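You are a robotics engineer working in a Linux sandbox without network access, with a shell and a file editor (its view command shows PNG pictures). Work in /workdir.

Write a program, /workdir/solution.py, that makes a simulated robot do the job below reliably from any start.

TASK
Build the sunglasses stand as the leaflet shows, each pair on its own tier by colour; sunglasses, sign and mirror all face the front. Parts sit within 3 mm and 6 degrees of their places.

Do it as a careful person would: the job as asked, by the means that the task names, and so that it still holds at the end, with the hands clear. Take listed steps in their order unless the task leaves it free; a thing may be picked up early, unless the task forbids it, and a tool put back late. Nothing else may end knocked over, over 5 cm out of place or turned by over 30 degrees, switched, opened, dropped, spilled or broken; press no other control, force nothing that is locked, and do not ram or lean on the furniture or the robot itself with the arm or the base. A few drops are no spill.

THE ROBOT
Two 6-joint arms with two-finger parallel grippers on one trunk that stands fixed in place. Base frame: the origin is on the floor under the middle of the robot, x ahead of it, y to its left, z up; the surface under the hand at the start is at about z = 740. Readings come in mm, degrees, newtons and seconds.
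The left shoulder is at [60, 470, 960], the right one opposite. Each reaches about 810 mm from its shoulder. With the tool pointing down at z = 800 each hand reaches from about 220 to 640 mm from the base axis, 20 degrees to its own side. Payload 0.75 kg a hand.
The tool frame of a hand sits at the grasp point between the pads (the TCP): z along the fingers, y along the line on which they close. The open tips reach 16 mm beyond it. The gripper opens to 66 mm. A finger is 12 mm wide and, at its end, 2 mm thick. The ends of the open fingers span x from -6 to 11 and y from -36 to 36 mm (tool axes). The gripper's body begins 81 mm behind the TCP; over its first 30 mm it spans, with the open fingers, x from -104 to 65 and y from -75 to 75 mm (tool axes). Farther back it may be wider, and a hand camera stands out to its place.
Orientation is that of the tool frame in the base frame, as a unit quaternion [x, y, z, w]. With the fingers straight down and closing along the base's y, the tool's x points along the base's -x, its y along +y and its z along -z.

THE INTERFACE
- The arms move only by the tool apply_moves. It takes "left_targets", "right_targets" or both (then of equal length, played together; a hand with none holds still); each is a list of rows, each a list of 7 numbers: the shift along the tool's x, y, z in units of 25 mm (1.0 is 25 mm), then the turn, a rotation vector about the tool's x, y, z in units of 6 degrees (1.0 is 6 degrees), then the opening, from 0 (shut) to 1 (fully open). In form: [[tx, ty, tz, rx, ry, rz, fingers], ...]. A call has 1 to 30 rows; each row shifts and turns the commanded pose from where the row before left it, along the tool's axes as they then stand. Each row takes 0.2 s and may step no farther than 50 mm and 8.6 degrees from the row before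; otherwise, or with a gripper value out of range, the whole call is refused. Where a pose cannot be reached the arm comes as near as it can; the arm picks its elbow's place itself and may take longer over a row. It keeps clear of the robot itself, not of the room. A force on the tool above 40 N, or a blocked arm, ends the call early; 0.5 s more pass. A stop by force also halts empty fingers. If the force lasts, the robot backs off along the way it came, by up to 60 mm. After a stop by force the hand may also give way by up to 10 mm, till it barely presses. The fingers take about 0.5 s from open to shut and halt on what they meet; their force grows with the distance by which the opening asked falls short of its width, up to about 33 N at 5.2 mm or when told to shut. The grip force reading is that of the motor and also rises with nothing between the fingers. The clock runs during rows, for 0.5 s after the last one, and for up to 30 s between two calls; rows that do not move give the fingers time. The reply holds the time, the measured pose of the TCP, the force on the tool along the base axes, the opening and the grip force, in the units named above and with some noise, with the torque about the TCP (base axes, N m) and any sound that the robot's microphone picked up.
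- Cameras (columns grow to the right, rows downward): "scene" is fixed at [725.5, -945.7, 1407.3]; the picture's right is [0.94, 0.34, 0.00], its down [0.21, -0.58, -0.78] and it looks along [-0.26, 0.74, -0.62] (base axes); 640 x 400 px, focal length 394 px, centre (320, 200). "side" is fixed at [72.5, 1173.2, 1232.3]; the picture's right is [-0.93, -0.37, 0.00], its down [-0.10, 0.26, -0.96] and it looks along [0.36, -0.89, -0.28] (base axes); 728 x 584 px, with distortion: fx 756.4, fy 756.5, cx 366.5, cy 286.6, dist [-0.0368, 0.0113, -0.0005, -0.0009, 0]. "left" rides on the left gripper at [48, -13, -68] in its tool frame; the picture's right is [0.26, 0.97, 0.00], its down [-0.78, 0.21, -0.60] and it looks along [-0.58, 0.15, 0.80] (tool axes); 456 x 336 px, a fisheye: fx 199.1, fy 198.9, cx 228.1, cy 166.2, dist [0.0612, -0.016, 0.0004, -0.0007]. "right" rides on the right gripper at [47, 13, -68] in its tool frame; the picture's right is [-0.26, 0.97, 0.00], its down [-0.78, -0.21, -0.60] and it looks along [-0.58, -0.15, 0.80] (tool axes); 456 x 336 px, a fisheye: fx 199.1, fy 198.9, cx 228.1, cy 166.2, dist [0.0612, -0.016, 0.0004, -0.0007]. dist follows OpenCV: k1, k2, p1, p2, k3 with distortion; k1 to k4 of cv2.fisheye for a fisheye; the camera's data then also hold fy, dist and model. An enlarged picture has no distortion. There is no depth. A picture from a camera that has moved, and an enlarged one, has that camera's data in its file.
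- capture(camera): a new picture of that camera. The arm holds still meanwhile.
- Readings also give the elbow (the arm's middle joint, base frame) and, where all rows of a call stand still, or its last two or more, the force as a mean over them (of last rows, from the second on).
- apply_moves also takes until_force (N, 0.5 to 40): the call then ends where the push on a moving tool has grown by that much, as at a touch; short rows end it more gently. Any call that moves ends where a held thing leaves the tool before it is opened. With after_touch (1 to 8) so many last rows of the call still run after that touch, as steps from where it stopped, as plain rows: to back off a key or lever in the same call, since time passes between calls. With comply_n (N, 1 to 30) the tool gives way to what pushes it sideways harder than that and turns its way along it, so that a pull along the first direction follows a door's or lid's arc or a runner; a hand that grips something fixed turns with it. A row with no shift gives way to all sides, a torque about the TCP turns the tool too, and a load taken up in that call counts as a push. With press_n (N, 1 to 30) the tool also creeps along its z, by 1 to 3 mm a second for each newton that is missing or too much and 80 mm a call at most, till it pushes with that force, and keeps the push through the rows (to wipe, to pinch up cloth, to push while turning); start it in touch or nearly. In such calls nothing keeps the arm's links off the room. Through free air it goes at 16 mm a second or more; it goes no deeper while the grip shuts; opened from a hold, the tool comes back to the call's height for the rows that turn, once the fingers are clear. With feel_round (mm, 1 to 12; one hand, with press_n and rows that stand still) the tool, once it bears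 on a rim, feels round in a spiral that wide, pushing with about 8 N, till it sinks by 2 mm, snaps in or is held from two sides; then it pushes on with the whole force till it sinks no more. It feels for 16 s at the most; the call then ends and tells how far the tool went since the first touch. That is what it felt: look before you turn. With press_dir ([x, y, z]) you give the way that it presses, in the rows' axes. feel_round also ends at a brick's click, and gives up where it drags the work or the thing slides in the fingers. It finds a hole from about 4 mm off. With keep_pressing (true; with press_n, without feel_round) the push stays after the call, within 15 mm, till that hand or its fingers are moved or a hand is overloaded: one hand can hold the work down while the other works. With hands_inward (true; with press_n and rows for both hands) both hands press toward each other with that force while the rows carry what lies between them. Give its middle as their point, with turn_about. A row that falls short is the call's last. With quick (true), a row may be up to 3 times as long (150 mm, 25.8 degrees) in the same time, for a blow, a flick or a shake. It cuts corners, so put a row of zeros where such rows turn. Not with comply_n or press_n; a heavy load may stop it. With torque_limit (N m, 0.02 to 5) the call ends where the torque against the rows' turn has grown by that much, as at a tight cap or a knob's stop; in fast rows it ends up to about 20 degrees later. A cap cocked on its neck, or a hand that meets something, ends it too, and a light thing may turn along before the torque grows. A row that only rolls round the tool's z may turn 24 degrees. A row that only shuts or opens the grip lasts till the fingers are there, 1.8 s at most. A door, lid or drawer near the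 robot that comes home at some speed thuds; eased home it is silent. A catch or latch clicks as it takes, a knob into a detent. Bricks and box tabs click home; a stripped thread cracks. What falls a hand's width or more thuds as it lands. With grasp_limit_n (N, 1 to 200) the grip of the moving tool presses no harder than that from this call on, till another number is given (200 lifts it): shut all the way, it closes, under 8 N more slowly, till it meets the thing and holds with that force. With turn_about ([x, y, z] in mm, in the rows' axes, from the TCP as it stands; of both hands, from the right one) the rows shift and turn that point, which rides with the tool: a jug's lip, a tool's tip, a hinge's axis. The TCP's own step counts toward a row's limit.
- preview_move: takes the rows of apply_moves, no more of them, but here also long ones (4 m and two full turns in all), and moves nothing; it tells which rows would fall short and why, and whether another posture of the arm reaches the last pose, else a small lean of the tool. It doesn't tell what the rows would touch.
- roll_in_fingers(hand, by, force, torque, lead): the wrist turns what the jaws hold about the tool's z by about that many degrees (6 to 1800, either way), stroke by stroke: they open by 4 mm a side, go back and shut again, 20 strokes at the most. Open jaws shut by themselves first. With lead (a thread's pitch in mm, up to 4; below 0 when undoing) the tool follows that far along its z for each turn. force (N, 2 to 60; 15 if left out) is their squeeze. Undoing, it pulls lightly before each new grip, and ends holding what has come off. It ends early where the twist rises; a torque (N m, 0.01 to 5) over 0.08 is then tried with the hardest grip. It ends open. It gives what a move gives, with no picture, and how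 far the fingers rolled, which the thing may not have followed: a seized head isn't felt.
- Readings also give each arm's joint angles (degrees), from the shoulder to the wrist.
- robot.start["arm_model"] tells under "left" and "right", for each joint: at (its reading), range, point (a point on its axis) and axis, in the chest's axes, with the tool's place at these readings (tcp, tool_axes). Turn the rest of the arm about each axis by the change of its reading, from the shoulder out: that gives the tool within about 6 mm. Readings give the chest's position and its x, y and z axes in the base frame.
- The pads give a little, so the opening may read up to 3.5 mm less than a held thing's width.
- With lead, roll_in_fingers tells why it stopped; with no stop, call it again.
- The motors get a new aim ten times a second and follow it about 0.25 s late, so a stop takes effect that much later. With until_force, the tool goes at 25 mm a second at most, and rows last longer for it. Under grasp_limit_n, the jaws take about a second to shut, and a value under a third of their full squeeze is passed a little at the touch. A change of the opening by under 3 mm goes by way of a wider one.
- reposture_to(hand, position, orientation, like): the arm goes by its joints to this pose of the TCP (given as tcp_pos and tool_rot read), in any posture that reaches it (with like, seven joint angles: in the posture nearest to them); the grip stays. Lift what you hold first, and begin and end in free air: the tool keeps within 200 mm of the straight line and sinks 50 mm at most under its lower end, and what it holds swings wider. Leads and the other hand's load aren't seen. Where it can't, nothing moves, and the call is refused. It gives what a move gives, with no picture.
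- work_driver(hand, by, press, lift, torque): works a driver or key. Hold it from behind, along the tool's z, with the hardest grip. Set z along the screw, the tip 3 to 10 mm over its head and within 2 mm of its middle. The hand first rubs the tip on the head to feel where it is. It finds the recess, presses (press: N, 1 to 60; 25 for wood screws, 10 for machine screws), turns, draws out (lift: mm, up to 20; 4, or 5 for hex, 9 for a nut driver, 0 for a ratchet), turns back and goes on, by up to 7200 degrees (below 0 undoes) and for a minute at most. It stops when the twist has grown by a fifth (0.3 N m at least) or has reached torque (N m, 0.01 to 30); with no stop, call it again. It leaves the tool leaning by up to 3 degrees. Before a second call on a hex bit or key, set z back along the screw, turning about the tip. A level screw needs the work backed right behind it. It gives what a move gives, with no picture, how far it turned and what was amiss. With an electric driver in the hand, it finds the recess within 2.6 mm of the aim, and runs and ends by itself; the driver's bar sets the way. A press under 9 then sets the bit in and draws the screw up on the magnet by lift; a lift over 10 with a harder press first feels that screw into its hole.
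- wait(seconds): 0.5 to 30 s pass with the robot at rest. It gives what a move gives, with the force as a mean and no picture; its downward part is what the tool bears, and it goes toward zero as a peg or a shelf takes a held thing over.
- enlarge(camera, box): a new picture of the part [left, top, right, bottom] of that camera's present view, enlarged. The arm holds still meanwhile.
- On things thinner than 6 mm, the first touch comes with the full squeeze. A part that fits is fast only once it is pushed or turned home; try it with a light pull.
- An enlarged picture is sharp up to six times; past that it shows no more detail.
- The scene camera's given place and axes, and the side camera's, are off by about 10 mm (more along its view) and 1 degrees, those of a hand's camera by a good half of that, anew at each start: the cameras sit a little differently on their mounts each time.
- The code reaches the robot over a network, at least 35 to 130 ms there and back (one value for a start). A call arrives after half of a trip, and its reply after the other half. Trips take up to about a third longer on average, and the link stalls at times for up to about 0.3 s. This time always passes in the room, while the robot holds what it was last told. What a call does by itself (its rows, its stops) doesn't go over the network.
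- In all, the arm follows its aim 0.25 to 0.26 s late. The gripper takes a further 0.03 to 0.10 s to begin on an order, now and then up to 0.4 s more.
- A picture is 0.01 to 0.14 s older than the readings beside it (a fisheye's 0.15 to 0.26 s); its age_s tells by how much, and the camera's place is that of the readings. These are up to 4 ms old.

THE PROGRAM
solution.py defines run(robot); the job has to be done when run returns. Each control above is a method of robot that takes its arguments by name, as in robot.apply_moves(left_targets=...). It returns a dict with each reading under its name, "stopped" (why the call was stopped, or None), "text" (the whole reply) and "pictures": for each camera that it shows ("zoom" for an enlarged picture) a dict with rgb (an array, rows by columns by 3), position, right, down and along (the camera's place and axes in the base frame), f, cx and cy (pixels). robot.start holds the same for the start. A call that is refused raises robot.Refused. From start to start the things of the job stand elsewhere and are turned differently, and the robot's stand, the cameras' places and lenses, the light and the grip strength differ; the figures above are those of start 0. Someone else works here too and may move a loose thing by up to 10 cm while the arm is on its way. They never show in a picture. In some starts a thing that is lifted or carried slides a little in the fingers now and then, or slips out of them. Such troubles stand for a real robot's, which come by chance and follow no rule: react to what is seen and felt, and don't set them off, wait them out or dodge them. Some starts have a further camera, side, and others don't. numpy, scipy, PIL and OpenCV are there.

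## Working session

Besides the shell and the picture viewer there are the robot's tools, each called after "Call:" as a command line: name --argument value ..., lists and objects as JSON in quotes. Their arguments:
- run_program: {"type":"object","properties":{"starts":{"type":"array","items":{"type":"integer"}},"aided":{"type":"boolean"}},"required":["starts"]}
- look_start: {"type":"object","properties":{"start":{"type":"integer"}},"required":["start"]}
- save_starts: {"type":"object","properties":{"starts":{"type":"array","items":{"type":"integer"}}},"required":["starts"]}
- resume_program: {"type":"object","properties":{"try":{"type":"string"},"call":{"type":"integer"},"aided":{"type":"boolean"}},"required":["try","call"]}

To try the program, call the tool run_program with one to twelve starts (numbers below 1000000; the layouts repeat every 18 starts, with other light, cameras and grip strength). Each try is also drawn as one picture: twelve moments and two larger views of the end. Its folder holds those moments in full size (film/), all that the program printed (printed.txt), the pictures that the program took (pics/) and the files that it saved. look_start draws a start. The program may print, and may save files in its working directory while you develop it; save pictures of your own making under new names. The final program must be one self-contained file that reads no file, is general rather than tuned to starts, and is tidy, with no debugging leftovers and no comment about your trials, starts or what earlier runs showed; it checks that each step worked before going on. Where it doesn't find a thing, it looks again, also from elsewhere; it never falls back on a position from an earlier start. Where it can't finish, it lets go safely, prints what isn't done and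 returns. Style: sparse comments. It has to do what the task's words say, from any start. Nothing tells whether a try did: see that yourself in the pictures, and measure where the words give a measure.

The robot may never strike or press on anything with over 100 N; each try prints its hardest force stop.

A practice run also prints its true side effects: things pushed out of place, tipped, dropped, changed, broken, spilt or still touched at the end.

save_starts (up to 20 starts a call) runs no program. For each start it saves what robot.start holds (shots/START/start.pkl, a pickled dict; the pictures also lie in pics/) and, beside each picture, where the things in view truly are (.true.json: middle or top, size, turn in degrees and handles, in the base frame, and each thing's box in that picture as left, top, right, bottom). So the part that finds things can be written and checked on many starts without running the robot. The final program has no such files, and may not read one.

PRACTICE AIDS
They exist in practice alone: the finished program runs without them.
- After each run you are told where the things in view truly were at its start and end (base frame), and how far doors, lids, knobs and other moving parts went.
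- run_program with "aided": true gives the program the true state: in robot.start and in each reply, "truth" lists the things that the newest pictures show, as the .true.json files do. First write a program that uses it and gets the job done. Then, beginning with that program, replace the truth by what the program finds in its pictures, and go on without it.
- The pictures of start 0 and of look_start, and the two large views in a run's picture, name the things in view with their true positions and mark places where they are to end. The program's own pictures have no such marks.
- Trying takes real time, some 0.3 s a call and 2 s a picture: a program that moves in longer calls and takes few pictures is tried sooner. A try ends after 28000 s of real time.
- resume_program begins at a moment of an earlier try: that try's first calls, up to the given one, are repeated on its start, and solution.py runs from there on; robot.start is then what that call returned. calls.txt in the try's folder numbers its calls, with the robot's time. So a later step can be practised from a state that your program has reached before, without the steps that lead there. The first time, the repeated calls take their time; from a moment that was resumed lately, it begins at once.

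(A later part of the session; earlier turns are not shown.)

Call:
run_program --starts '[214,215,216,217,218,219,220,221,222,223,224,225]'

```text
start 214: the program ran to its end; ended at 4570 s after 2059 calls; force stops 5, the hardest at 42 N; side effects: none; picture: runs/037_start214/film.png
truly, at the start (base frame, mm): stand plinth middle [522.0, -60.0, 777.0], turned 6.0 degrees; tier beam middle [403.0, -201.0, 752.0], turned -79.0 degrees; grooved bar middle [536.0, -265.0, 747.0], turned -92.0 degrees; temple bar middle [503.0, -469.0, 748.0], turned -96.0 degrees; show sunglasses middle [350.0, 336.0, 762.0], turned -89.0 degrees; stand post middle [471.0, 125.0, 786.0], turned 88.0 degrees; tier beam middle [416.0, -272.0, 752.0], turned -90.0 degrees; grooved bar middle [659.0, -118.0, 747.0], turned 45.0 degrees; temple bar middle [591.0, -487.0, 748.0], turned 78.0 degrees; show sunglasses middle [344.0, 86.0, 761.0], turned -66.0 degrees; stand post middle [592.0, -247.0, 786.0], turned -75.0 degrees; tier beam middle [416.0, -348.0, 752.0], turned -90.0 degrees; grooved bar middle [696.0, -281.0, 747.0], turned 134.0 degrees; temple bar middle [750.0, -461.0, 748.0], turned -135.0 degrees; show sunglasses middle [535.0, 155.0, 763.0], turned -106.0 degrees; stand post middle [389.0, -57.0, 786.0], turned -131.0 degrees
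truly, at the end (base frame, mm): stand plinth middle [359.0, 13.0, 777.0], turned 4.0 degrees; tier beam middle [356.0, 39.0, 788.0], turned 3.0 degrees; grooved bar middle [360.0, -26.0, 795.0], turned -177.0 degrees; temple bar middle [352.0, 104.0, 796.0], turned -176.0 degrees; show sunglasses middle [359.0, -26.0, 820.0], turned 3.0 degrees; stand post middle [356.0, 39.0, 846.0], turned 3.0 degrees; tier beam middle [357.0, 39.0, 866.0], turned 2.0 degrees; grooved bar middle [358.0, -26.0, 873.0], turned 4.0 degrees; temple bar middle [355.0, 104.0, 874.0], turned 1.0 degrees; show sunglasses middle [359.0, -26.0, 897.0], turned 4.0 degrees; stand post middle [592.0, -247.0, 786.0], turned -75.0 degrees; tier beam middle [357.0, 38.0, 944.0], turned -179.0 degrees; grooved bar middle [696.0, -281.0, 747.0], turned 134.0 degrees; temple bar middle [437.0, 384.0, 748.0], turned 167.0 degrees; show sunglasses middle [535.0, 155.0, 763.0], turned -106.0 degrees; stand post middle [356.0, 39.0, 924.0], turned -178.0 degrees
 the stand is not where it was
Setback: the stand is not where it was
Setback: the stand is not where it was
Setback: the stand is not where it was
Setback: the stand is not where it was
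Setback: the stand is not where it was
Setback: the stand is not where it was
Setback: the stand is not where it was
Setback: the stand is not where it was
Setback: the stand is not where it was
Setback: the stand is not where it was
Setback: the stand is not where it was
Setback: the stand is not where it was
Setback: the stand is not where it was
Setback: the stand is not where it was
Setback: the stand is not where it was
Setback: the stand is not where it was
Setback: the stand is not where it was
Setback: the stand is not where it was
Setback: the stand is not where it was
Setback: the stand is not where it was
Setback: the stand is not where it was
Setback: the stand is not where it was
Setback: the stand is not where it was
Setback: the stand is not where it was
Setback: the stand is not where it was
Setback: the stand is not where it was
Setback: the stand is not where it was
Setback: the stand is not where it was
Setback: the stand is not where it was
Setback: the stand is not where it was
Setback: the stand is not where it was
Setback: the stand is not where it was
Setback: the stand is not where it was
Setback: the stand is not where it was
Setback: the stand is not where it was
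Setback: the stand is not where it was
Setback: the stand is not where it was
Setback: the stand is not where it was
Setback: the stand is not where it was
Setback: the stand is not where it was
Setback: the stand is not where it was
Setback: the stand is not where it was
Setback: the stand is not where it was
Setback: the stand is not where it was
Setback: the stand is not where it was
Setback: the stand is not where it was
Setback: the stand is not where it was
Setback: the stand is not where it was
Setback: the stand is not where it was
Setback: the stand is not where it was
Setback: the sign does not show in the hand
Setback: the sign is not where it was
Setback: the temple bar does not go in
Setback: the temple bar does not go in
Setback: the temple bar does not go in
Setback: the left arm was stopped
Setback: the temple bar does not go in
Setback: the left arm was stopped
Setback: the left arm was stopped
Setback: the left arm was stopped
Setback: the left arm was stopped
Not done: the left arm was stopped. Still to fit: temple bar, grooved bar, pink sunglasses, post, cap, mirror.

start 215: the program ran to its end; ended at 1033 s after 673 calls; force stops 0; side effects: none; picture: runs/037_start215/film.png
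truly, at the start (base frame, mm): stand plinth middle [435.0, -120.0, 777.0], turned -89.0 degrees; tier beam middle [339.0, -250.0, 752.0], turned 69.0 degrees; grooved bar middle [587.0, -379.0, 747.0], turned -8.0 degrees; temple bar middle [612.0, -534.0, 748.0], turned -76.0 degrees; show sunglasses middle [350.0, 282.0, 762.0], turned -128.0 degrees; stand post middle [463.0, -272.0, 786.0], turned -157.0 degrees; tier beam middle [322.0, -379.0, 752.0], turned 59.0 degrees; grooved bar middle [625.0, -72.0, 747.0], turned 108.0 degrees; temple bar middle [689.0, -247.0, 748.0], turned 106.0 degrees; show sunglasses middle [304.0, 90.0, 761.0], turned -92.0 degrees; stand post middle [407.0, -14.0, 786.0], turned 93.0 degrees; tier beam middle [412.0, -543.0, 752.0], turned -14.0 degrees; grooved bar middle [585.0, -259.0, 747.0], turned -58.0 degrees; temple bar middle [506.0, -525.0, 748.0], turned 87.0 degrees; show sunglasses middle [500.0, 53.0, 763.0], turned -64.0 degrees; stand post middle [376.0, 57.0, 786.0], turned -95.0 degrees
truly, at the end (base frame, mm): stand plinth middle [434.0, -120.0, 777.0], turned -89.0 degrees; tier beam middle [461.0, -119.0, 944.0], turned 91.0 degrees; grooved bar middle [396.0, -119.0, 951.0], turned -88.0 degrees; temple bar middle [526.0, -117.0, 874.0], turned 91.0 degrees; show sunglasses middle [396.0, -120.0, 820.0], turned -89.0 degrees; stand post middle [461.0, -119.0, 846.0], turned -89.0 degrees; tier beam middle [461.0, -119.0, 866.0], turned -89.0 degrees; grooved bar middle [396.0, -120.0, 873.0], turned -89.0 degrees; temple bar middle [526.0, -118.0, 952.0], turned 91.0 degrees; show sunglasses middle [396.0, -120.0, 897.0], turned -88.0 degrees; stand post middle [461.0, -119.0, 924.0], turned -89.0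 degrees; tier beam middle [460.0, -119.0, 788.0], turned -89.0 degrees; grooved bar middle [396.0, -120.0, 795.0], turned 91.0 degrees; temple bar middle [525.0, -118.0, 796.0], turned 91.0 degrees; show sunglasses middle [397.0, -119.0, 977.0], turned -88.0 degrees; stand post middle [461.0, -119.0, 1002.0], turned -90.0 degrees

start 216: the program ran to its end; ended at 1152 s after 683 calls; force stops 0; side effects: none; picture: runs/037_start216/film.png
truly, at the start (base frame, mm): stand plinth middle [432.0, -114.0, 777.0], turned 70.0 degrees; tier beam middle [685.0, -315.0, 752.0], turned -149.0 degrees; grooved bar middle [727.0, -489.0, 747.0], turned -98.0 degrees; temple bar middle [511.0, -484.0, 748.0], turned -90.0 degrees; show sunglasses middle [337.0, 263.0, 762.0], turned -73.0 degrees; stand post middle [311.0, -253.0, 786.0], turned 85.0 degrees; tier beam middle [334.0, -310.0, 752.0], turned -89.0 degrees; grooved bar middle [480.0, -278.0, 747.0], turned 46.0 degrees; temple bar middle [556.0, -509.0, 748.0], turned 90.0 degrees; show sunglasses middle [348.0, 71.0, 761.0], turned -99.0 degrees; stand post middle [287.0, -41.0, 786.0], turned -117.0 degrees; tier beam middle [299.0, -452.0, 752.0], turned 156.0 degrees; grooved bar middle [678.0, -131.0, 747.0], turned 78.0 degrees; temple bar middle [623.0, -507.0, 748.0], turned -94.0 degrees; show sunglasses middle [490.0, 115.0, 763.0], turned -97.0 degrees; stand post middle [586.0, -17.0, 786.0], turned 136.0 degrees
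truly, at the end (base frame, mm): stand plinth middle [347.0, -17.0, 777.0], turned 68.0 degrees; tier beam middle [323.0, -7.0, 944.0], turned -112.0 degrees; grooved bar middle [383.0, -32.0, 951.0], turned -112.0 degrees; temple bar middle [263.0, 17.0, 952.0], turned -112.0 degrees; show sunglasses middle [383.0, -31.0, 820.0], turned 68.0 degrees; stand post middle [322.0, -7.0, 846.0], turned 68.0 degrees; tier beam middle [323.0, -7.0, 866.0], turned 68.0 degrees; grooved bar middle [383.0, -30.0, 795.0], turned -112.0 degrees; temple bar middle [263.0, 17.0, 874.0], turned -111.0 degrees; show sunglasses middle [383.0, -31.0, 897.0], turned 68.0 degrees; stand post middle [322.0, -7.0, 924.0], turned 68.0 degrees; tier beam middle [323.0, -7.0, 788.0], turned -111.0 degrees; grooved bar middle [383.0, -31.0, 873.0], turned -112.0 degrees; temple bar middle [262.0, 16.0, 796.0], turned -111.0 degrees; show sunglasses middle [383.0, -31.0, 977.0], turned 68.0 degrees; stand post middle [323.0, -7.0, 1002.0], turned 68.0 degrees

start 217: the program ran to its end; ended at 1036 s after 666 calls; force stops 0; side effects: none; picture: runs/037_start217/film.png
truly, at the start (base frame, mm): stand plinth middle [457.0, -35.0, 777.0], turned -68.0 degrees; tier beam middle [362.0, -155.0, 752.0], turned -90.0 degrees; grooved bar middle [639.0, -50.0, 747.0], turned 102.0 degrees; temple bar middle [485.0, -416.0, 748.0], turned -87.0 degrees; show sunglasses middle [395.0, 404.0, 762.0], turned -99.0 degrees; stand post middle [347.0, 148.0, 786.0], turned 27.0 degrees; tier beam middle [346.0, -204.0, 752.0], turned -92.0 degrees; grooved bar middle [611.0, -197.0, 747.0], turned -65.0 degrees; temple bar middle [543.0, -392.0, 748.0], turned -83.0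 degrees; show sunglasses middle [293.0, 115.0, 761.0], turned -82.0 degrees; stand post middle [292.0, -48.0, 786.0], turned 99.0 degrees; tier beam middle [352.0, -417.0, 752.0], turned 19.0 degrees; grooved bar middle [728.0, -383.0, 747.0], turned -138.0 degrees; temple bar middle [603.0, -357.0, 748.0], turned -85.0 degrees; show sunglasses middle [519.0, 185.0, 763.0], turned -113.0 degrees; stand post middle [414.0, -270.0, 786.0], turned 14.0 degrees
truly, at the end (base frame, mm): stand plinth middle [351.0, -81.0, 777.0], turned -69.0 degrees; tier beam middle [375.0, -72.0, 944.0], turned -71.0 degrees; grooved bar middle [314.0, -93.0, 951.0], turned -70.0 degrees; temple bar middle [436.0, -49.0, 796.0], turned 111.0 degrees; show sunglasses middle [314.0, -94.0, 820.0], turned -70.0 degrees; stand post middle [375.0, -72.0, 1002.0], turned 111.0 degrees; tier beam middle [375.0, -72.0, 788.0], turned 110.0 degrees; grooved bar middle [315.0, -94.0, 873.0], turned 111.0 degrees; temple bar middle [437.0, -52.0, 952.0], turned -71.0 degrees; show sunglasses middle [314.0, -95.0, 897.0], turned -69.0 degrees; stand post middle [375.0, -72.0, 924.0], turned -70.0 degrees; tier beam middle [376.0, -72.0, 866.0], turned -70.0 degrees; grooved bar middle [314.0, -95.0, 795.0], turned 111.0 degrees; temple bar middle [437.0, -49.0, 874.0], turned -70.0 degrees; show sunglasses middle [314.0, -93.0, 977.0], turned -69.0 degrees; stand post middle [375.0, -72.0, 846.0], turned 111.0 degrees
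Setback: the cap does not show in the hand

start 218: the program ran to its end; ended at 954 s after 607 calls; force stops 0; side effects: none; picture: runs/037_start218/film.png
truly, at the start (base frame, mm): stand plinth middle [575.0, 31.0, 777.0], turned -87.0 degrees; tier beam middle [355.0, -136.0, 752.0], turned -88.0 degrees; grooved bar middle [422.0, -77.0, 747.0], turned 8.0 degrees; temple bar middle [424.0, -443.0, 748.0], turned 143.0 degrees; show sunglasses middle [351.0, 404.0, 762.0], turned -92.0 degrees; stand post middle [343.0, -11.0, 786.0], turned -112.0 degrees; tier beam middle [458.0, -213.0, 752.0], turned -88.0 degrees; grooved bar middle [681.0, -124.0, 747.0], turned 33.0 degrees; temple bar middle [549.0, -373.0, 748.0], turned -99.0 degrees; show sunglasses middle [377.0, 244.0, 761.0], turned -110.0 degrees; stand post middle [576.0, -183.0, 786.0], turned 165.0 degrees; tier beam middle [345.0, -270.0, 752.0], turned -86.0 degrees; grooved bar middle [710.0, -245.0, 747.0], turned -112.0 degrees; temple bar middle [715.0, -427.0, 748.0], turned -38.0 degrees; show sunglasses middle [521.0, 191.0, 763.0], turned -65.0 degrees; stand post middle [516.0, -126.0, 786.0], turned 3.0 degrees
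truly, at the end (base frame, mm): stand plinth middle [332.0, -15.0, 777.0], turned -98.0 degrees; tier beam middle [358.0, -18.0, 944.0], turned -98.0 degrees; grooved bar middle [294.0, -10.0, 795.0], turned -98.0 degrees; temple bar middle [422.0, -27.0, 874.0], turned 83.0 degrees; show sunglasses middle [295.0, -11.0, 820.0], turned -97.0 degrees; stand post middle [358.0, -19.0, 846.0], turned -98.0 degrees; tier beam middle [358.0, -19.0, 788.0], turned 83.0 degrees; grooved bar middle [293.0, -9.0, 951.0], turned 83.0 degrees; temple bar middle [422.0, -27.0, 796.0], turned 82.0 degrees; show sunglasses middle [294.0, -10.0, 897.0], turned -97.0 degrees; stand post middle [357.0, -18.0, 1002.0], turned 82.0 degrees; tier beam middle [358.0, -18.0, 866.0], turned 82.0 degrees; grooved bar middle [294.0, -10.0, 873.0], turned -98.0 degrees; temple bar middle [422.0, -27.0, 952.0], turned 82.0 degrees; show sunglasses middle [294.0, -10.0, 977.0], turned -97.0 degrees; stand post middle [358.0, -18.0, 924.0], turned -98.0 degrees

start 219: the program ran to its end; ended at 1151 s after 775 calls; force stops 0; side effects: none; picture: runs/037_start219/film.png
truly, at the start (base frame, mm): stand plinth middle [459.0, -16.0, 777.0], turned 180.0 degrees; tier beam middle [396.0, -148.0, 752.0], turned -82.0 degrees; grooved bar middle [627.0, -50.0, 747.0], turned 169.0 degrees; temple bar middle [500.0, -380.0, 748.0], turned -90.0 degrees; show sunglasses middle [378.0, 393.0, 762.0], turned -109.0 degrees; stand post middle [358.0, -73.0, 786.0], turned 174.0 degrees; tier beam middle [351.0, -256.0, 752.0], turned -102.0 degrees; grooved bar middle [611.0, -187.0, 747.0], turned -175.0 degrees; temple bar middle [557.0, -356.0, 748.0], turned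 -81.0 degrees; show sunglasses middle [286.0, 226.0, 761.0], turned -98.0 degrees; stand post middle [331.0, 33.0, 786.0], turned -171.0 degrees; tier beam middle [378.0, -432.0, 752.0], turned -46.0 degrees; grooved bar middle [679.0, -264.0, 747.0], turned 18.0 degrees; temple bar middle [712.0, -411.0, 748.0], turned -64.0 degrees; show sunglasses middle [444.0, 180.0, 763.0], turned -107.0 degrees; stand post middle [285.0, -65.0, 786.0], turned 30.0 degrees
truly, at the end (base frame, mm): stand plinth middle [327.0, 30.0, 777.0], turned 178.0 degrees; tier beam middle [326.0, 4.0, 788.0], turned 179.0 degrees; grooved bar middle [329.0, 68.0, 951.0], turned 179.0 degrees; temple bar middle [325.0, -62.0, 874.0], turned -1.0 degrees; show sunglasses middle [327.0, 69.0, 820.0], turned 179.0 degrees; stand post middle [327.0, 4.0, 1002.0], turned -2.0 degrees; tier beam middle [327.0, 3.0, 944.0], turned 178.0 degrees; grooved bar middle [327.0, 69.0, 795.0], turned 179.0 degrees; temple bar middle [324.0, -61.0, 796.0], turned -1.0 degrees; show sunglasses middle [329.0, 68.0, 897.0], turned 179.0 degrees; stand post middle [326.0, 3.0, 846.0], turned -2.0 degrees; tier beam middle [327.0, 3.0, 866.0], turned -2.0 degrees; grooved bar middle [329.0, 68.0, 873.0], turned -1.0 degrees; temple bar middle [326.0, -61.0, 952.0], turned 179.0 degrees; show sunglasses middle [329.0, 68.0, 977.0], turned 179.0 degrees; stand post middle [327.0, 3.0, 924.0], turned 178.0 degrees

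start 220: the program ran to its end; ended at 966 s after 621 calls; force stops 0; side effects: none; picture: runs/037_start220/film.png
truly, at the start (base frame, mm): stand plinth middle [375.0, -9.0, 777.0], turned 8.0 degrees; tier beam middle [387.0, -160.0, 752.0], turned -88.0 degrees; grooved bar middle [640.0, -299.0, 747.0], turned -172.0 degrees; temple bar middle [478.0, -367.0, 748.0], turned -96.0 degrees; show sunglasses middle [334.0, 369.0, 762.0], turned -70.0 degrees; stand post middle [643.0, -19.0, 786.0], turned -37.0 degrees; tier beam middle [361.0, -215.0, 752.0], turned -92.0 degrees; grooved bar middle [562.0, -137.0, 747.0], turned -100.0 degrees; temple bar middle [539.0, -361.0, 748.0], turned -93.0 degrees; show sunglasses middle [263.0, 210.0, 761.0], turned -91.0 degrees; stand post middle [499.0, -14.0, 786.0], turned 167.0 degrees; tier beam middle [357.0, -282.0, 752.0], turned -105.0 degrees; grooved bar middle [678.0, -448.0, 747.0], turned -144.0 degrees; temple bar middle [668.0, -163.0, 748.0], turned 75.0 degrees; show sunglasses middle [442.0, 168.0, 763.0], turned -62.0 degrees; stand post middle [302.0, -363.0, 786.0], turned -68.0 degrees
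truly, at the end (base frame, mm): stand plinth middle [324.0, 5.0, 777.0], turned 7.0 degrees; tier beam middle [321.0, 32.0, 866.0], turned -173.0 degrees; grooved bar middle [330.0, -32.0, 951.0], turned -173.0 degrees; temple bar middle [311.0, 96.0, 796.0], turned -171.0 degrees; show sunglasses middle [332.0, -32.0, 820.0], turned 7.0 degrees; stand post middle [322.0, 32.0, 1002.0], turned 7.0 degrees; tier beam middle [322.0, 32.0, 944.0], turned -173.0 degrees; grooved bar middle [331.0, -33.0, 795.0], turned -173.0 degrees; temple bar middle [313.0, 96.0, 874.0], turned -174.0 degrees; show sunglasses middle [329.0, -32.0, 897.0], turned 7.0 degrees; stand post middle [322.0, 32.0, 924.0], turned -173.0 degrees; tier beam middle [321.0, 31.0, 788.0], turned 9.0 degrees; grooved bar middle [329.0, -33.0, 873.0], turned 7.0 degrees; temple bar middle [314.0, 96.0, 952.0], turned 7.0 degrees; show sunglasses middle [329.0, -32.0, 977.0], turned 7.0 degrees; stand post middle [321.0, 31.0, 846.0], turned 7.0 degrees
Setback: the beam has gone

start 221: the program ran to its end; ended at 1410 s after 853 calls; force stops 0; side effects: none; picture: runs/037_start221/film.png
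truly, at the start (base frame, mm): stand plinth middle [452.0, -144.0, 777.0], turned -87.0 degrees; tier beam middle [361.0, -264.0, 752.0], turned -91.0 degrees; grooved bar middle [406.0, -506.0, 747.0], turned 164.0 degrees; temple bar middle [498.0, -359.0, 748.0], turned 81.0 degrees; show sunglasses middle [301.0, 279.0, 762.0], turned -112.0 degrees; stand post middle [399.0, 79.0, 786.0], turned 148.0 degrees; tier beam middle [362.0, -313.0, 752.0], turned -90.0 degrees; grooved bar middle [630.0, -65.0, 747.0], turned -27.0 degrees; temple bar middle [700.0, -233.0, 748.0], turned 110.0 degrees; show sunglasses middle [314.0, 106.0, 761.0], turned -93.0 degrees; stand post middle [349.0, -20.0, 786.0], turned 127.0 degrees; tier beam middle [361.0, -391.0, 752.0], turned -98.0 degrees; grooved bar middle [573.0, -402.0, 747.0], turned 106.0 degrees; temple bar middle [756.0, -525.0, 748.0], turned -71.0 degrees; show sunglasses middle [548.0, 73.0, 763.0], turned -110.0 degrees; stand post middle [292.0, -211.0, 786.0], turned 94.0 degrees
truly, at the end (base frame, mm): stand plinth middle [345.0, -78.0, 777.0], turned -89.0 degrees; tier beam middle [372.0, -77.0, 944.0], turned -89.0 degrees; grooved bar middle [307.0, -78.0, 873.0], turned -89.0 degrees; temple bar middle [437.0, -76.0, 796.0], turned -89.0 degrees; show sunglasses middle [306.0, -79.0, 820.0], turned -90.0 degrees; stand post middle [399.0, 79.0, 786.0], turned 148.0 degrees; tier beam middle [371.0, -78.0, 866.0], turned -90.0 degrees; grooved bar middle [307.0, -79.0, 951.0], turned 91.0 degrees; temple bar middle [437.0, -76.0, 952.0], turned 91.0 degrees; show sunglasses middle [308.0, -79.0, 897.0], turned -89.0 degrees; stand post middle [372.0, -78.0, 924.0], turned 91.0 degrees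; tier beam middle [371.0, -78.0, 788.0], turned 92.0 degrees; grooved bar middle [307.0, -80.0, 795.0], turned -89.0 degrees; temple bar middle [436.0, -78.0, 874.0], turned 90.0 degrees; show sunglasses middle [371.0, 344.0, 763.0], turned -83.0 degrees; stand post middle [371.0, -78.0, 846.0], turned 91.0 degrees
Setback: the fingers missed the temple bar
Setback: the temple bar is not where it was
Setback: no free way for the left arm
Setback: the beam is not where it was
Setback: the pink sunglasses is not where it was
Setback: the pink sunglasses is not where it was
Setback: the pink sunglasses is not where it was
Not done: not found: pink sunglasses. Still to fit: pink sunglasses, post, cap, mirror.

start 222: the program ran to its end; ended at 1221 s after 788 calls; force stops 0; side effects: none; picture: runs/037_start222/film.png
truly, at the start (base frame, mm): stand plinth middle [466.0, -90.0, 777.0], turned -1.0 degrees; tier beam middle [411.0, -246.0, 752.0], turned -91.0 degrees; grooved bar middle [582.0, -186.0, 747.0], turned -89.0 degrees; temple bar middle [715.0, -421.0, 748.0], turned 10.0 degrees; show sunglasses middle [346.0, 261.0, 762.0], turned -113.0 degrees; stand post middle [605.0, 79.0, 786.0], turned -52.0 degrees; tier beam middle [726.0, -235.0, 752.0], turned 1.0 degrees; grooved bar middle [491.0, -472.0, 747.0], turned 106.0 degrees; temple bar middle [581.0, -475.0, 748.0], turned -82.0 degrees; show sunglasses middle [368.0, 54.0, 761.0], turned -80.0 degrees; stand post middle [334.0, -66.0, 786.0], turned -79.0 degrees; tier beam middle [349.0, -471.0, 752.0], turned -176.0 degrees; grooved bar middle [644.0, -300.0, 747.0], turned -96.0 degrees; temple bar middle [703.0, -526.0, 748.0], turned 26.0 degrees; show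 sunglasses middle [505.0, 133.0, 763.0], turned -124.0 degrees; stand post middle [325.0, -186.0, 786.0], turned 43.0 degrees
truly, at the end (base frame, mm): stand plinth middle [339.0, -11.0, 777.0], turned -1.0 degrees; tier beam middle [340.0, 15.0, 788.0], turned 180.0 degrees; grooved bar middle [338.0, -49.0, 873.0], turned 177.0 degrees; temple bar middle [341.0, 81.0, 952.0], turned 178.0 degrees; show sunglasses middle [339.0, -49.0, 820.0], turned -1.0 degrees; stand post middle [339.0, 16.0, 1002.0], turned -2.0 degrees; tier beam middle [339.0, 16.0, 944.0], turned -2.0 degrees; grooved bar middle [340.0, -49.0, 795.0], turned -2.0 degrees; temple bar middle [341.0, 80.0, 796.0], turned 0.0 degrees; show sunglasses middle [339.0, -50.0, 897.0], turned -3.0 degrees; stand post middle [339.0, 16.0, 924.0], turned 179.0 degrees; tier beam middle [340.0, 16.0, 866.0], turned 178.0 degrees; grooved bar middle [338.0, -48.0, 951.0], turned 179.0 degrees; temple bar middle [342.0, 80.0, 874.0], turned -2.0 degrees; show sunglasses middle [338.0, -48.0, 977.0], turned -1.0 degrees; stand post middle [340.0, 15.0, 846.0], turned 179.0 degrees

start 223: the program ran to its end; ended at 1176 s after 756 calls; force stops 0; side effects: none; picture: runs/037_start223/film.png
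truly, at the start (base frame, mm): stand plinth middle [631.0, -99.0, 777.0], turned 0.0 degrees; tier beam middle [372.0, -220.0, 752.0], turned 117.0 degrees; grooved bar middle [505.0, -247.0, 747.0], turned -95.0 degrees; temple bar middle [474.0, -511.0, 748.0], turned -86.0 degrees; show sunglasses middle [316.0, 268.0, 762.0], turned -91.0 degrees; stand post middle [386.0, -18.0, 786.0], turned -110.0 degrees; tier beam middle [373.0, -322.0, 752.0], turned -91.0 degrees; grooved bar middle [680.0, -246.0, 747.0], turned 167.0 degrees; temple bar middle [545.0, -482.0, 748.0], turned -84.0 degrees; show sunglasses middle [290.0, 37.0, 761.0], turned -95.0 degrees; stand post middle [315.0, -115.0, 786.0], turned -159.0 degrees; tier beam middle [371.0, -382.0, 752.0], turned -100.0 degrees; grooved bar middle [732.0, -401.0, 747.0], turned 123.0 degrees; temple bar middle [593.0, -470.0, 748.0], turned -90.0 degrees; show sunglasses middle [441.0, 94.0, 763.0], turned -78.0 degrees; stand post middle [518.0, -110.0, 786.0], turned -57.0 degrees
truly, at the end (base frame, mm): stand plinth middle [332.0, -39.0, 777.0], turned -2.0 degrees; tier beam middle [333.0, -12.0, 866.0], turned 178.0 degrees; grooved bar middle [332.0, -78.0, 795.0], turned 178.0 degrees; temple bar middle [335.0, 52.0, 796.0], turned 178.0 degrees; show sunglasses middle [332.0, -77.0, 820.0], turned -2.0 degrees; stand post middle [333.0, -12.0, 924.0], turned 178.0 degrees; tier beam middle [334.0, -12.0, 944.0], turned 178.0 degrees; grooved bar middle [331.0, -77.0, 873.0], turned -2.0 degrees; temple bar middle [336.0, 52.0, 952.0], turned 178.0 degrees; show sunglasses middle [331.0, -77.0, 897.0], turned -2.0 degrees; stand post middle [333.0, -13.0, 846.0], turned -2.0 degrees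; tier beam middle [333.0, -13.0, 788.0], turned 178.0 degrees; grooved bar middle [332.0, -77.0, 951.0], turned -2.0 degrees; temple bar middle [336.0, 52.0, 874.0], turned -2.0 degrees; show sunglasses middle [332.0, -76.0, 977.0], turned -4.0 degrees; stand post middle [333.0, -12.0, 1002.0], turned 177.0 degrees

start 224: the program ran to its end; ended at 957 s after 622 calls; force stops 0; side effects: none; picture: runs/037_start224/film.png
truly, at the start (base frame, mm): stand plinth middle [494.0, -95.0, 777.0], turned -176.0 degrees; tier beam middle [362.0, -255.0, 752.0], turned -90.0 degrees; grooved bar middle [319.0, -543.0, 747.0], turned 175.0 degrees; temple bar middle [453.0, -523.0, 748.0], turned 86.0 degrees; show sunglasses middle [334.0, 280.0, 762.0], turned -87.0 degrees; stand post middle [525.0, 82.0, 786.0], turned 18.0 degrees; tier beam middle [343.0, -309.0, 752.0], turned 92.0 degrees; grooved bar middle [339.0, -169.0, 747.0], turned -8.0 degrees; temple bar middle [551.0, -475.0, 748.0], turned -120.0 degrees; show sunglasses middle [290.0, 56.0, 761.0], turned -80.0 degrees; stand post middle [356.0, 51.0, 786.0], turned -37.0 degrees; tier beam middle [367.0, -373.0, 752.0], turned -84.0 degrees; grooved bar middle [648.0, -117.0, 747.0], turned 142.0 degrees; temple bar middle [719.0, -310.0, 748.0], turned 79.0 degrees; show sunglasses middle [482.0, 100.0, 763.0], turned -86.0 degrees; stand post middle [315.0, -448.0, 786.0], turned -160.0 degrees
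truly, at the end (base frame, mm): stand plinth middle [327.0, -109.0, 777.0], turned -177.0 degrees; tier beam middle [328.0, -136.0, 944.0], turned -177.0 degrees; grooved bar middle [326.0, -71.0, 873.0], turned -177.0 degrees; temple bar middle [332.0, -200.0, 874.0], turned 2.0 degrees; show sunglasses middle [326.0, -71.0, 820.0], turned -177.0 degrees; stand post middle [328.0, -136.0, 1002.0], turned 3.0 degrees; tier beam middle [329.0, -135.0, 866.0], turned 3.0 degrees; grooved bar middle [325.0, -70.0, 795.0], turned -178.0 degrees; temple bar middle [333.0, -200.0, 796.0], turned 2.0 degrees; show sunglasses middle [326.0, -72.0, 897.0], turned -177.0 degrees; stand post middle [328.0, -136.0, 924.0], turned 3.0 degrees; tier beam middle [329.0, -135.0, 788.0], turned 3.0 degrees; grooved bar middle [325.0, -71.0, 951.0], turned 3.0 degrees; temple bar middle [332.0, -200.0, 952.0], turned -177.0 degrees; show sunglasses middle [325.0, -72.0, 977.0], turned -177.0 degrees; stand post middle [329.0, -135.0, 846.0], turned 3.0 degrees

start 225: the program ran to its end; ended at 1202 s after 741 calls; force stops 0; side effects: none; picture: runs/037_start225/film.png
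truly, at the start (base frame, mm): stand plinth middle [577.0, 121.0, 777.0], turned -5.0 degrees; tier beam middle [353.0, -58.0, 752.0], turned -92.0 degrees; grooved bar middle [432.0, 80.0, 747.0], turned 1.0 degrees; temple bar middle [433.0, -279.0, 748.0], turned 123.0 degrees; show sunglasses middle [298.0, 454.0, 762.0], turned -87.0 degrees; stand post middle [404.0, 168.0, 786.0], turned -15.0 degrees; tier beam middle [366.0, -119.0, 752.0], turned -93.0 degrees; grooved bar middle [535.0, -68.0, 747.0], turned -57.0 degrees; temple bar middle [538.0, -395.0, 748.0], turned -2.0 degrees; show sunglasses middle [289.0, 288.0, 761.0], turned -101.0 degrees; stand post middle [607.0, 331.0, 786.0], turned 134.0 degrees; tier beam middle [362.0, -171.0, 752.0], turned -90.0 degrees; grooved bar middle [619.0, -71.0, 747.0], turned 90.0 degrees; temple bar middle [698.0, -133.0, 748.0], turned -114.0 degrees; show sunglasses middle [444.0, 289.0, 763.0], turned -89.0 degrees; stand post middle [318.0, 22.0, 786.0], turned -161.0 degrees
truly, at the end (base frame, mm): stand plinth middle [577.0, 121.0, 777.0], turned -5.0 degrees; tier beam middle [580.0, 147.0, 788.0], turned -5.0 degrees; grooved bar middle [574.0, 82.0, 795.0], turned 175.0 degrees; temple bar middle [585.0, 211.0, 796.0], turned -5.0 degrees; show sunglasses middle [574.0, 82.0, 820.0], turned -6.0 degrees; stand post middle [579.0, 147.0, 846.0], turned 175.0 degrees; tier beam middle [580.0, 147.0, 866.0], turned -5.0 degrees; grooved bar middle [575.0, 83.0, 873.0], turned -5.0 degrees; temple bar middle [584.0, 212.0, 874.0], turned 176.0 degrees; show sunglasses middle [576.0, 83.0, 897.0], turned -5.0 degrees; stand post middle [579.0, 147.0, 924.0], turned 175.0 degrees; tier beam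 middle [579.0, 146.0, 944.0], turned -5.0 degrees; grooved bar middle [573.0, 82.0, 951.0], turned 175.0 degrees; temple bar middle [584.0, 211.0, 952.0], turned -5.0 degrees; show sunglasses middle [573.0, 82.0, 977.0], turned -5.0 degrees; stand post middle [580.0, 146.0, 1002.0], turned -4.0 degrees
Setback: the left arm was stopped on its way
Setback: the temple bar has gone
```

```bash
cd /workdir; cut -c1-100 /tmp/bg1.txt | awk '{print $1,$3,$5,$7,($0~/FAIL/?$0:"")}' | tr '\n' ';'; echo; sort runs/037_start214/printed.txt | uniq -c; n=$(grep -n -m1 TROUBLE runs/037_start214/log.txt | cut -d: -f1); sed -n "$((n-32)),$((n+32))p" runs/037_start214/log.txt | grep -v -E "found|tried" | cut -c1-200
```

```text
122 59 1093 25 ;123 191 1033 24 ;124 97 1017 23 ;125 61 1018 24 ;126 47 1050 23 ;127 56 965 22 ;128 51 1071 24 ;129 58 1097 24 ;130 80 958 22 ;131 54 1035 24 ;132 48 1014 22 ;133 56 1123 25 ;134 43 1049 26 ;135 48 1011 23 ;136 36 968 22 ;137 35 961 22 ;138 33 935 21 ;139 32 1008 23 ;140 32 1085 23 ;141 37 1120 26 ;142 37 1164 27 ;143 34 1036 24 ;144 35 1132 26 ;145 34 1190 27 ;146 24 1006 22 ;147 32 1109 26 ;148 30 1107 26 ;149 30 1114 25 ;
      1 Not done: the left arm was stopped. Still to fit: temple bar, grooved bar, pink sunglasses, post, cap, mirror.
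      5 Setback: the left arm was stopped
      1 Setback: the sign does not show in the hand
      1 Setback: the sign is not where it was
    101 Setback: the stand is not where it was
      4 Setback: the temple bar does not go in
 271   at grip [-0.3  0.1  0.4]
 272   width 4.6 6.0
 274 L36 l teal[0.52 0.44 0.80 n286 s1.3] post[0.52 0.51 0.75 n236 s0.7] !plinth[0.00 0.00 0.00 n0 s0.0] pink[0.31 0.21 0.57 n209 s0.4]
 274   held [-1.8  0.1 -1.1 -0.8  1.3 -0.1]
 275 PARK teal sunglasses [532.7 427.2] 28 8.0 499.0
 281   wider teal sunglasses [-2.1  0.9  0.3  1.3 -0.8 -0.2] 0.46 281
 281 L37 l teal[0.47 0.47 0.79 n302 s1.3]
 282   carry   [ 1.4 -1.7  0.3  0.1  0.   0.2] [1.2 0.2 1.7]
 283   carry T [ 1.7 -2.1  2.6 -0.4  0.2  0.6] [0.6 0.3 7.1]
 286 L38 l teal[0.57 0.38 0.78 n500 s1.9]
 287 GRASP plinth right 9 [525.6 -66.6 740.1] tilt 27.0 skew 0 at [ 0.  8. 30.]
 291 L39 r plinth[0.63 0.47 0.90 n414 s0.6]
 294 L40 r plinth[0.65 0.48 0.81 n415 s1.2]
 294   at grip [ 0.5 -0.7 -1. ]
 295   width 23.7 24
 299   carry T [13.6 -8.3  0.1  0.2 -0.4 -1.7] [ 8.7  5.3 -2.9]
 301   carry T [12.5 -8.7  0.4 -0.  -0.4 -1.7] [ 7.3  3.7 -4.7]
 303 L41 r plinth[0.59 0.43 0.76 n415 s0.9]
 319 SITE [361.3   7.8] 4.233789812333556 454.03162592579173
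 321 CHECKPOINT 132 sign
 321 GRASP sign left 62 [574.6 340.9 757.9] tilt 18.0 skew 0 at [ 0.  0. 19.]
 327   wider sign False 0.66 94
 327 L42 l sign[0.91 0.53 0.97 n80 s0.9] holder[0.59 0.52 0.69 n54 s3.2]
 329 L43 l sign[0.91 0.61 0.95 n83 s2.0] holder[0.43 0.41 0.45 n35 s0.6]
 330   at grip [-1.   1.3  4.7]
 330   at grip [-0.9  1.5  4.7]
 331   at grip [-1.2  2.3  4.3]
 332   at grip [-1.2  1.9  4.5]
 332   width 4.0 5
 334 L44 l sign[0.68 0.52 0.66 n103 s3.7] !mirror[0.27 0.33 0.30 n14 s3.3] !holder[0.38 0.34 0.63 n43 s0.8] !teal[0.17 0.21 0.30 n49 s1.2]
 334   held [-0.1  0.1  4.4 -0.3 -0.2 -0.1]
 341 L45 l sign[0.78 0.62 0.85 n75 s0.7] !plinth[0.45 0.12 0.77 n258 s1.7]
 342 TROUBLE the stand is not where it was 
 349 STAND [-0.3 -1.2 -0.   0.   0.  -0.2]
 358 SITE [361.2   5.9] 3.9701537995844833 591.4907561487837
 358 CHECKPOINT 153 sign
 366 L46 l sign[0.79 0.63 0.79 n76 s0.6] !plinth[0.50 0.10 0.85 n260 s1.6]
 366 TROUBLE the stand is not where it was 
 374 STAND [ 0.9  0.6 -0.   0.   0.  -0.1]
 385 SITE [362.1   6.5] 3.8530477260189846 592.0925251897373
 385 CHECKPOINT 161 sign
 394 L47 l sign[0.77 0.59 0.86 n72 s0.3] !plinth[0.46 0.12 0.79 n260 s1.6]
 394 TROUBLE the stand is not where it was 
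 401 STAND [-0.6 -0.3  0.   0.  -0.   0. ]
 411 SITE [361.5   6.2] 3.8615665491362523 591.2118101126343
 411 CHECKPOINT 169 sign
 419 L48 l sign[0.80 0.63 0.82 n75 s0.3] !plinth[0.43 0.09 0.78 n262 s1.6]
 419 TROUBLE the stand is not where it was 
 427 STAND [-0.2 -0.4 -0.  -0.  -0.   0.1]
 438 SITE [361.3   5.8] 3.9415417948200897 591.0423837498333
 438 CHECKPOINT 177 sign
 446 L49 l sign[0.79 0.62 0.85 n74 s0.3] !plinth[0.46 0.12 0.78 n262 s1.4]
 446 TROUBLE the stand is not where it was 
 454 STAND [-0.3  0.  -0.   0.   0.  -0.1]
 462 SITE [361.    5.8] 3.838535616782123 590.8314400801901
 462 CHECKPOINT 185 sign
 469 L50 l sign[0.79 0.62 0.89 n75 s0.3] !plinth[0.46 0.09 0.78 n257 s1.2]
 469 TROUBLE the stand is not where it was 
 477 STAND [ 0.7  0.   0.   0.  -0.   0.1]
 487 SITE [361.6   5.8] 3.9012345614961017 591.1015925563446
 487 CHECKPOINT 193 sign
 494 L51 l sign[0.80 0.60 0.86 n73 s0.2] !plinth[0.46 0.10 0.79 n250 s1.5]
 494 TROUBLE the stand is not where it was 
 502 STAND [-0.5  0.1 -0.  -0.   0.  -0. ]
 511 SITE [361.2   5.9] 3.898336534893435 590.8407967357834
```

```bash
cd /workdir; cat src/i_join.py
```

```text
from i_hands import *  #D

# ---------------------------------------------------------------- joining

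PLAY = {"beam": (0.3, 0.3, 0.1, 0.15, 0.15, 1.3), "sign": (0.3, 0.3, 0.2, 1.5, 0.3, 0.3),
        "mirror": (0.3, 0.3, 0.2, 1.5, 0.3, 0.6), "sunglasses": (1, 1, 0.3, 0.4, 0.4, 0.8)}

TENON_LIGHT = {"temple bar": 0.4, "grooved bar": 1.05}  # the least brightness of a tenon's top against the bar's own


def play_of(part):
    return np.array(PLAY.get(part.kind.split()[-1], (0.25, 0.25, 0.1, 0.2, 0.2, 0.9)))


def misfit(part):
    return twist(inv(part.parent.T @ part.place) @ part.where())


def seated(part, depth, slack=1.6):
    """Sunglasses lie loose in their groove; the other parts are guided once they are well in."""
    miss = abs(misfit(part))
    if "sunglasses" in part.kind:
        return norm(miss[:2]) < slack and miss[2] < 2.8 and miss[3:].max() < 4
    return norm(miss[:2]) < 3.5 and miss[2] < min(0.4 * depth, 5) and miss[3:].max() < 6


def lead(taps):
    """The aim that offsets the part's drift in earlier taps, each given by its aim and by where the part came down."""
    return np.clip(sum((aim - down for aim, down in taps), np.zeros(2)) / (len(taps) + 0.7), -2, 2)


def next_aim(taps):
    """Where the hole most likely is after these failed taps."""
    spots = lattice(*[np.linspace(-4, 4, 25)] * 2)

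    def near(points, sigma):
        return np.exp(-0.5 * (norm(spots - points, axis=-1) / sigma) ** 2)
    chance = np.prod([near(0, 1.2)] + [1 - 0.8 * near(down, 1.1) for _, down in taps], 0)
    return spots[(near(spots[:, None], 1.1) @ chance).argmax()] + lead(taps)


class Joiner(Hands):
    """Fits parts into the stand."""

    def __init__(self, robot):
        super().__init__(robot)
        self.stand, self.astray = [], False

    def loosen(self):
        """After a touch each part of the stand may lie anywhere within its play."""
        offsets = [np.clip(misfit(part), -2 * play_of(part), 2 * play_of(part)) for part in self.stand[1:]]
        self.blur(self.stand[:1], on_table(0.7, 0.3))
        for part, offset in zip(self.stand[1:], offsets):
            kept = 1 if "sunglasses" in part.kind else 0.6
            self.tie(part, part.parent, part.place @ nudge(kept * offset), play_of(part))

    def squared(self, T, limit):
        """The pose T turned about its upright, by no more than the limit, to run with the plinth."""
        turn = (heading((inv(T) @ self.stand[0].T)[:3, 0]) + 90) % 180 - 90
        return T @ flat(0, 0, 0, np.clip(turn, -limit, limit))

    def peek(self, arm, goal, height, parent):
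        """The posture beside the goal from which the camera sees most of what is to take the held part."""
        points = app(parent.T, parent.shape.edges[:, :3])
        points = points[np.argsort(norm(points - goal[:3, 3] - 15 * Z, axis=1))[:200:2]]
        shifts = np.r_[[0 * X], 45 * spin(2, np.arange(0, 360, 45))[:, :, 0]] + height * Z
        T = goal @ pose(shifts) @ inv(arm.held.T)
        q, ease = reachable(arm, T)
        solids = np.r_[moved(arm.held.shape.screen, arm.held.T), fingers(arm.width, -60).screen]
        shows = [1 - hidden(app(inv(t @ arm.eye()), points), moved(solids, inv(arm.eye()))).mean() for t in T]
        free = (ease > 0) & (self.obstacles().clearance(arm, q, self.hand(arm)) > 12)
        return q[np.argmax(np.where(free, shows, 0) + 0.05 * (np.arange(len(q)) == 0))]

    def lower(self, arm, goal, heights):
        """Comes down over a pose without ever rising, as a joint that turns back first loses its way."""
        height = (arm.held.where() - goal)[2, 3]
        for i, step in enumerate([*heights, heights[-1], heights[-1]]):
            miss = self.carry(arm, raised(goal, min(step, height - 0.7)))
            height = (arm.held.where() - goal)[2, 3]
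            if i >= len(heights) - 1 and (norm(miss[:2]) < 0.9 or height < heights[-1] - 1.2):
                break

    def enter_slot(self, arm, goal, depth):
        """Dips one corner of a tab into its slot, slides it against two walls and rights it there."""
        half = TABS[arm.held.kind]

        def leaning(signs, x, y, z, pitch, roll):
            corner = np.r_[signs * half, -depth]
            R = spin(1, signs[0] * np.degrees(pitch / half[0] / 2)) @ spin(0, -signs[1] * roll)
            return goal @ pose(np.r_[signs * (half + [x, y]), z], R) @ pose(-corner)

        def ease(signs):
            q, ease = reachable(arm, np.array([leaning(signs, *stage) for stage in stages]) @ inv(arm.held.T))
            return min(ease.min(), self.obstacles().clearance(arm, q[:1], spheres(arm.width, arm))[0])

        stages = ((-4, -half[1], 0, 8, 20), (-4, -half[1], -2.5, 8, 20), (-4, 1.5, -4, 8, 16), (-4, 1, -4.5, 8, 3),
                  (2.5, 0.5, -5, 8, 0), (1.5, 0, -8, 4, 0))
        signs = max(lattice((1, -1), (1, -1)), key=ease)
        self.lower(arm, leaning(signs, *stages[0]), (8, 3))
        for stage in stages[1:]:
            self.carry(arm, leaning(signs, *stage), 0.1, 0)

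    def lay_on(self, arm, aim):
        """Nothing guides sunglasses, so they are brought by sight to just over their place; tells whether they are."""
        part, aim = arm.held, np.r_[aim, 0, 0, 0, 0]
        for _ in range(3):
            for _ in range(5):
                miss = self.carry(arm, raised(part.parent.T @ part.place @ nudge(aim), 1.4))
                if norm(miss[:2]) < 0.65 and abs(miss[2]) < 1:
                    break
            self.check_held(arm, part.parent, around=part.parent.T @ part.place)
            miss = misfit(part) - aim
            dbg.log("  lay", miss, aim[:2])  #D
            if norm(miss[:2]) < 0.9 and miss[2] < 3:
                break
        return norm(miss[:2]) < 2 and miss[2] < 3.5

    def tenon_shows(self, arm, bar):
        """Whether a tenon fills the bar's hole. The readings cannot tell, as the beam tips under a bar."""
        pic = arm.zoom(app(bar.where(), lattice((-45, 45), (-25, 25), (0, 15))))
        self.age(arm)
        self.blur([bar], IN_GRIP)
        self.track(arm, pic, bar)
        T = self.predict(arm, bar)[0]

        def light(x, z):
            points = app(T, lattice((x - 1, x, x + 1), (-1, 0, 1), (z,)))
            return np.median(sample(pic.colour, pic.project(points)[None])[..., 0]) + 1e-3
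        ratio = max(min(light(5.5 * end, z) / light(11.5 * end, 10) for end in (1, -1)) for z in (9.3, 8))
        dbg.log("  tenon %.2f" % ratio)  #D
        return ratio > TENON_LIGHT[bar.kind]

    def press_home(self, arm, depth):
        """Follows up a part that has touched down; tells whether it went home."""
        part = arm.held
        parent, place = part.parent, part.place
        if misfit(part)[2] > max(depth - 2.5, 3):
            return False
        goal = self.squared(self.squared(parent.T, 1.5 * ("bar" in part.kind)) @ place, 1)
        for push in (1, 3, 5):
            if self.carry(arm, goal, 0.12, push)[2] < 2:
                break
        dbg.log("  home %.1f" % misfit(part)[2])  #D
        return self.tenon_shows(arm, part) if "bar" in part.kind else misfit(part)[2] < 4

    def go_in(self, arm, depth, aim):
        """One try at putting the held part in; tells whether it went home, and where it came down."""
        part = arm.held
        goal = self.squared(part.parent.T @ part.place, 0.4)
        if "sunglasses" in part.kind:
            self.lower(arm, goal @ pose((*aim, 0)), (10, 6.5))
            return self.lay_on(arm, aim), aim
        if part.kind in TABS:
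            self.enter_slot(arm, goal @ pose((*2.2 * aim, 0)), depth)
            return self.press_home(arm, depth), aim
        if "bar" in part.kind:  # a beam that tips takes its tenon outward
            goal = goal @ pose(0.4 * unit(part.place[:3, 3] * Y) @ part.place[:3, :3])
        self.lower(arm, goal @ pose((*aim, 0)), (depth + 5.5, depth + 3))
        down = (inv(goal) @ part.where())[:2, 3]
        self.carry(arm, raised(goal @ pose((*aim, 0)), max(depth - 5, 0)), 0.1, 0)
        return self.press_home(arm, depth), down

    def let_go(self, arm, depth):
        """Opens the hand and looks whether the part sits in its place; if not, grips it again."""
        part, g, score, tool = arm.held, arm.grip, arm.held.score, arm.tool()
        self.release(arm)
        part.built = True
        self.stand.append(part)
        for rise in (28, 55):
            self.reach(arm, raised(tool, rise), partly=True)
            self.loosen()
            self.blur([part], np.array([1, 1, 1, 1, 1, 1]))
            seen = part in self.watch(arm, part, part.parent, around=part.parent.T @ part.place)
            dbg.log("  RESULT", part.kind, seen, "%.2f %.2f" % (part.score, score), misfit(part))  #D
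            clear = seen and (depth > 30 or part.score > 0.72 * min(score, 0.6))
            if clear and seated(part, depth) and ("bar" not in part.kind or self.tenon_shows(arm, part)):
                self.reach(arm, raised(tool, HOVER + 5), partly=True)
                return True
        self.stand.pop().built = False
        if not seen or abs(misfit(part)[3:]).max() > 8:
            self.put(part, raised(part.parent.T @ part.place, depth / 2), np.array([2, 2, 3, 2, 2, 2]))
        self.reach(arm, raised(part.T @ GRIPS[part.kind].poses[g], 8))
        self.close_on(part, arm, g)
        return False

    def check_over(self, arm):
        """Looks at the held part and at its place on the stand."""
        part = arm.held
        self.loosen()
        return any(seen.built for seen in self.check_held(arm, part.parent, around=part.parent.T @ part.place))

    def insert(self, arm, parent, place, depth):
        """Fits the held part at its place in the parent's frame."""
        part, taps, loose = arm.held, [], "sunglasses" in arm.held.kind
        part.parent, part.place = parent, place
        for attempt in range(12):
            if attempt % 4 == 0:
                self.travel(arm, self.peek(arm, parent.T @ place, depth + 28, parent))
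                if not self.check_over(arm):
                    self.astray = True
                    raise Trouble("the stand is not where it was")
                self.carry(arm, raised(parent.T @ place, depth + 20), 0.5)
            self.carry(arm, raised(parent.T @ place, depth + 10))
            self.check_held(arm, parent, around=parent.T @ place)
            dbg.checkpoint(self, "enter")  #D
            aim = lead(taps) if loose else next_aim(taps)
            home, down = self.go_in(arm, depth, aim)
            dbg.log("  try", attempt, home, aim, down)  #D
            if home and self.let_go(arm, depth):
                return
            taps.append((aim, misfit(part)[:2] if loose and home else down))
            self.lift(arm, depth + 18 - misfit(part)[2], 0.3)
            self.loosen()
        raise Trouble("the %s does not go in" % part.kind)

    def inspect(self, part):
        """Looks at a part of the stand from several sides; tells whether it showed."""
        seen = 0
        self.blur([part], on_table(2, 1))
        for slope, skip, arm in itertools.product((60, 35), (0, 3), self.arms):
            if seen < 2 and self.view(app(part.T, 25 * Z), 210, slope, skip, [arm]):
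                seen += part in self.watch(arm, part, part.parent)
        dbg.log("INSPECT", part.kind, seen, misfit(part))  #D
        return seen > 0

    def reseat(self, part, aim):
        """Grips sunglasses that have crept and lays them anew; tells whether a hand could get at them."""
        grips = GRIPS[part.kind]
        costs = self.costs(part.kind, part.T, self.obstacles(part), only=grips.widths > 5, away=behind)
        if np.isinf(costs.min()):
            return False
        a, g = np.argwhere(costs == costs.min())[0]
        dbg.log("RESEAT", part.kind, costs.min())  #D
        arm = self.arms[a]
        self.grasp(part, arm, g, away=behind)
        try:
            self.check_held(arm, part.parent)
            self.lay_on(arm, aim)
        finally:
            self.release(arm)
            self.reach(arm, behind(arm.tool(), HOVER), 0.3, partly=True)
        return True

    def find_stand(self):
        """Finds the plinth afresh, should it have been moved, and with it all that stands on it."""
        plinth, parts = self.stand[0], self.parts
        for skip in range(3):
            if not (arm := self.view(plinth.T[:3, 3], 380, 25 * skip, skip)):
                continue
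            pic = arm.zoom(frame(arm, plinth.T[:3, 3], 210))
            self.age(arm)
            self.parts = [part for part in parts if not part.built]
            found = self.search(arm, pic, [("plinth", np.eye(4))], in_workspace)
            self.parts = parts
            if found:
                dbg.log("STAND", twist(inv(plinth.T) @ found[0].T))  #D
                self.tie(plinth, found[0], np.eye(4), np.zeros(6))
                for part in self.stand[1:]:
                    self.tie(part, part.parent, part.place, play_of(part))
                return
        self.blur(self.stand, on_table(10, 4))
        self.scan(plinth.T[:3, 3], 300, 50)
```

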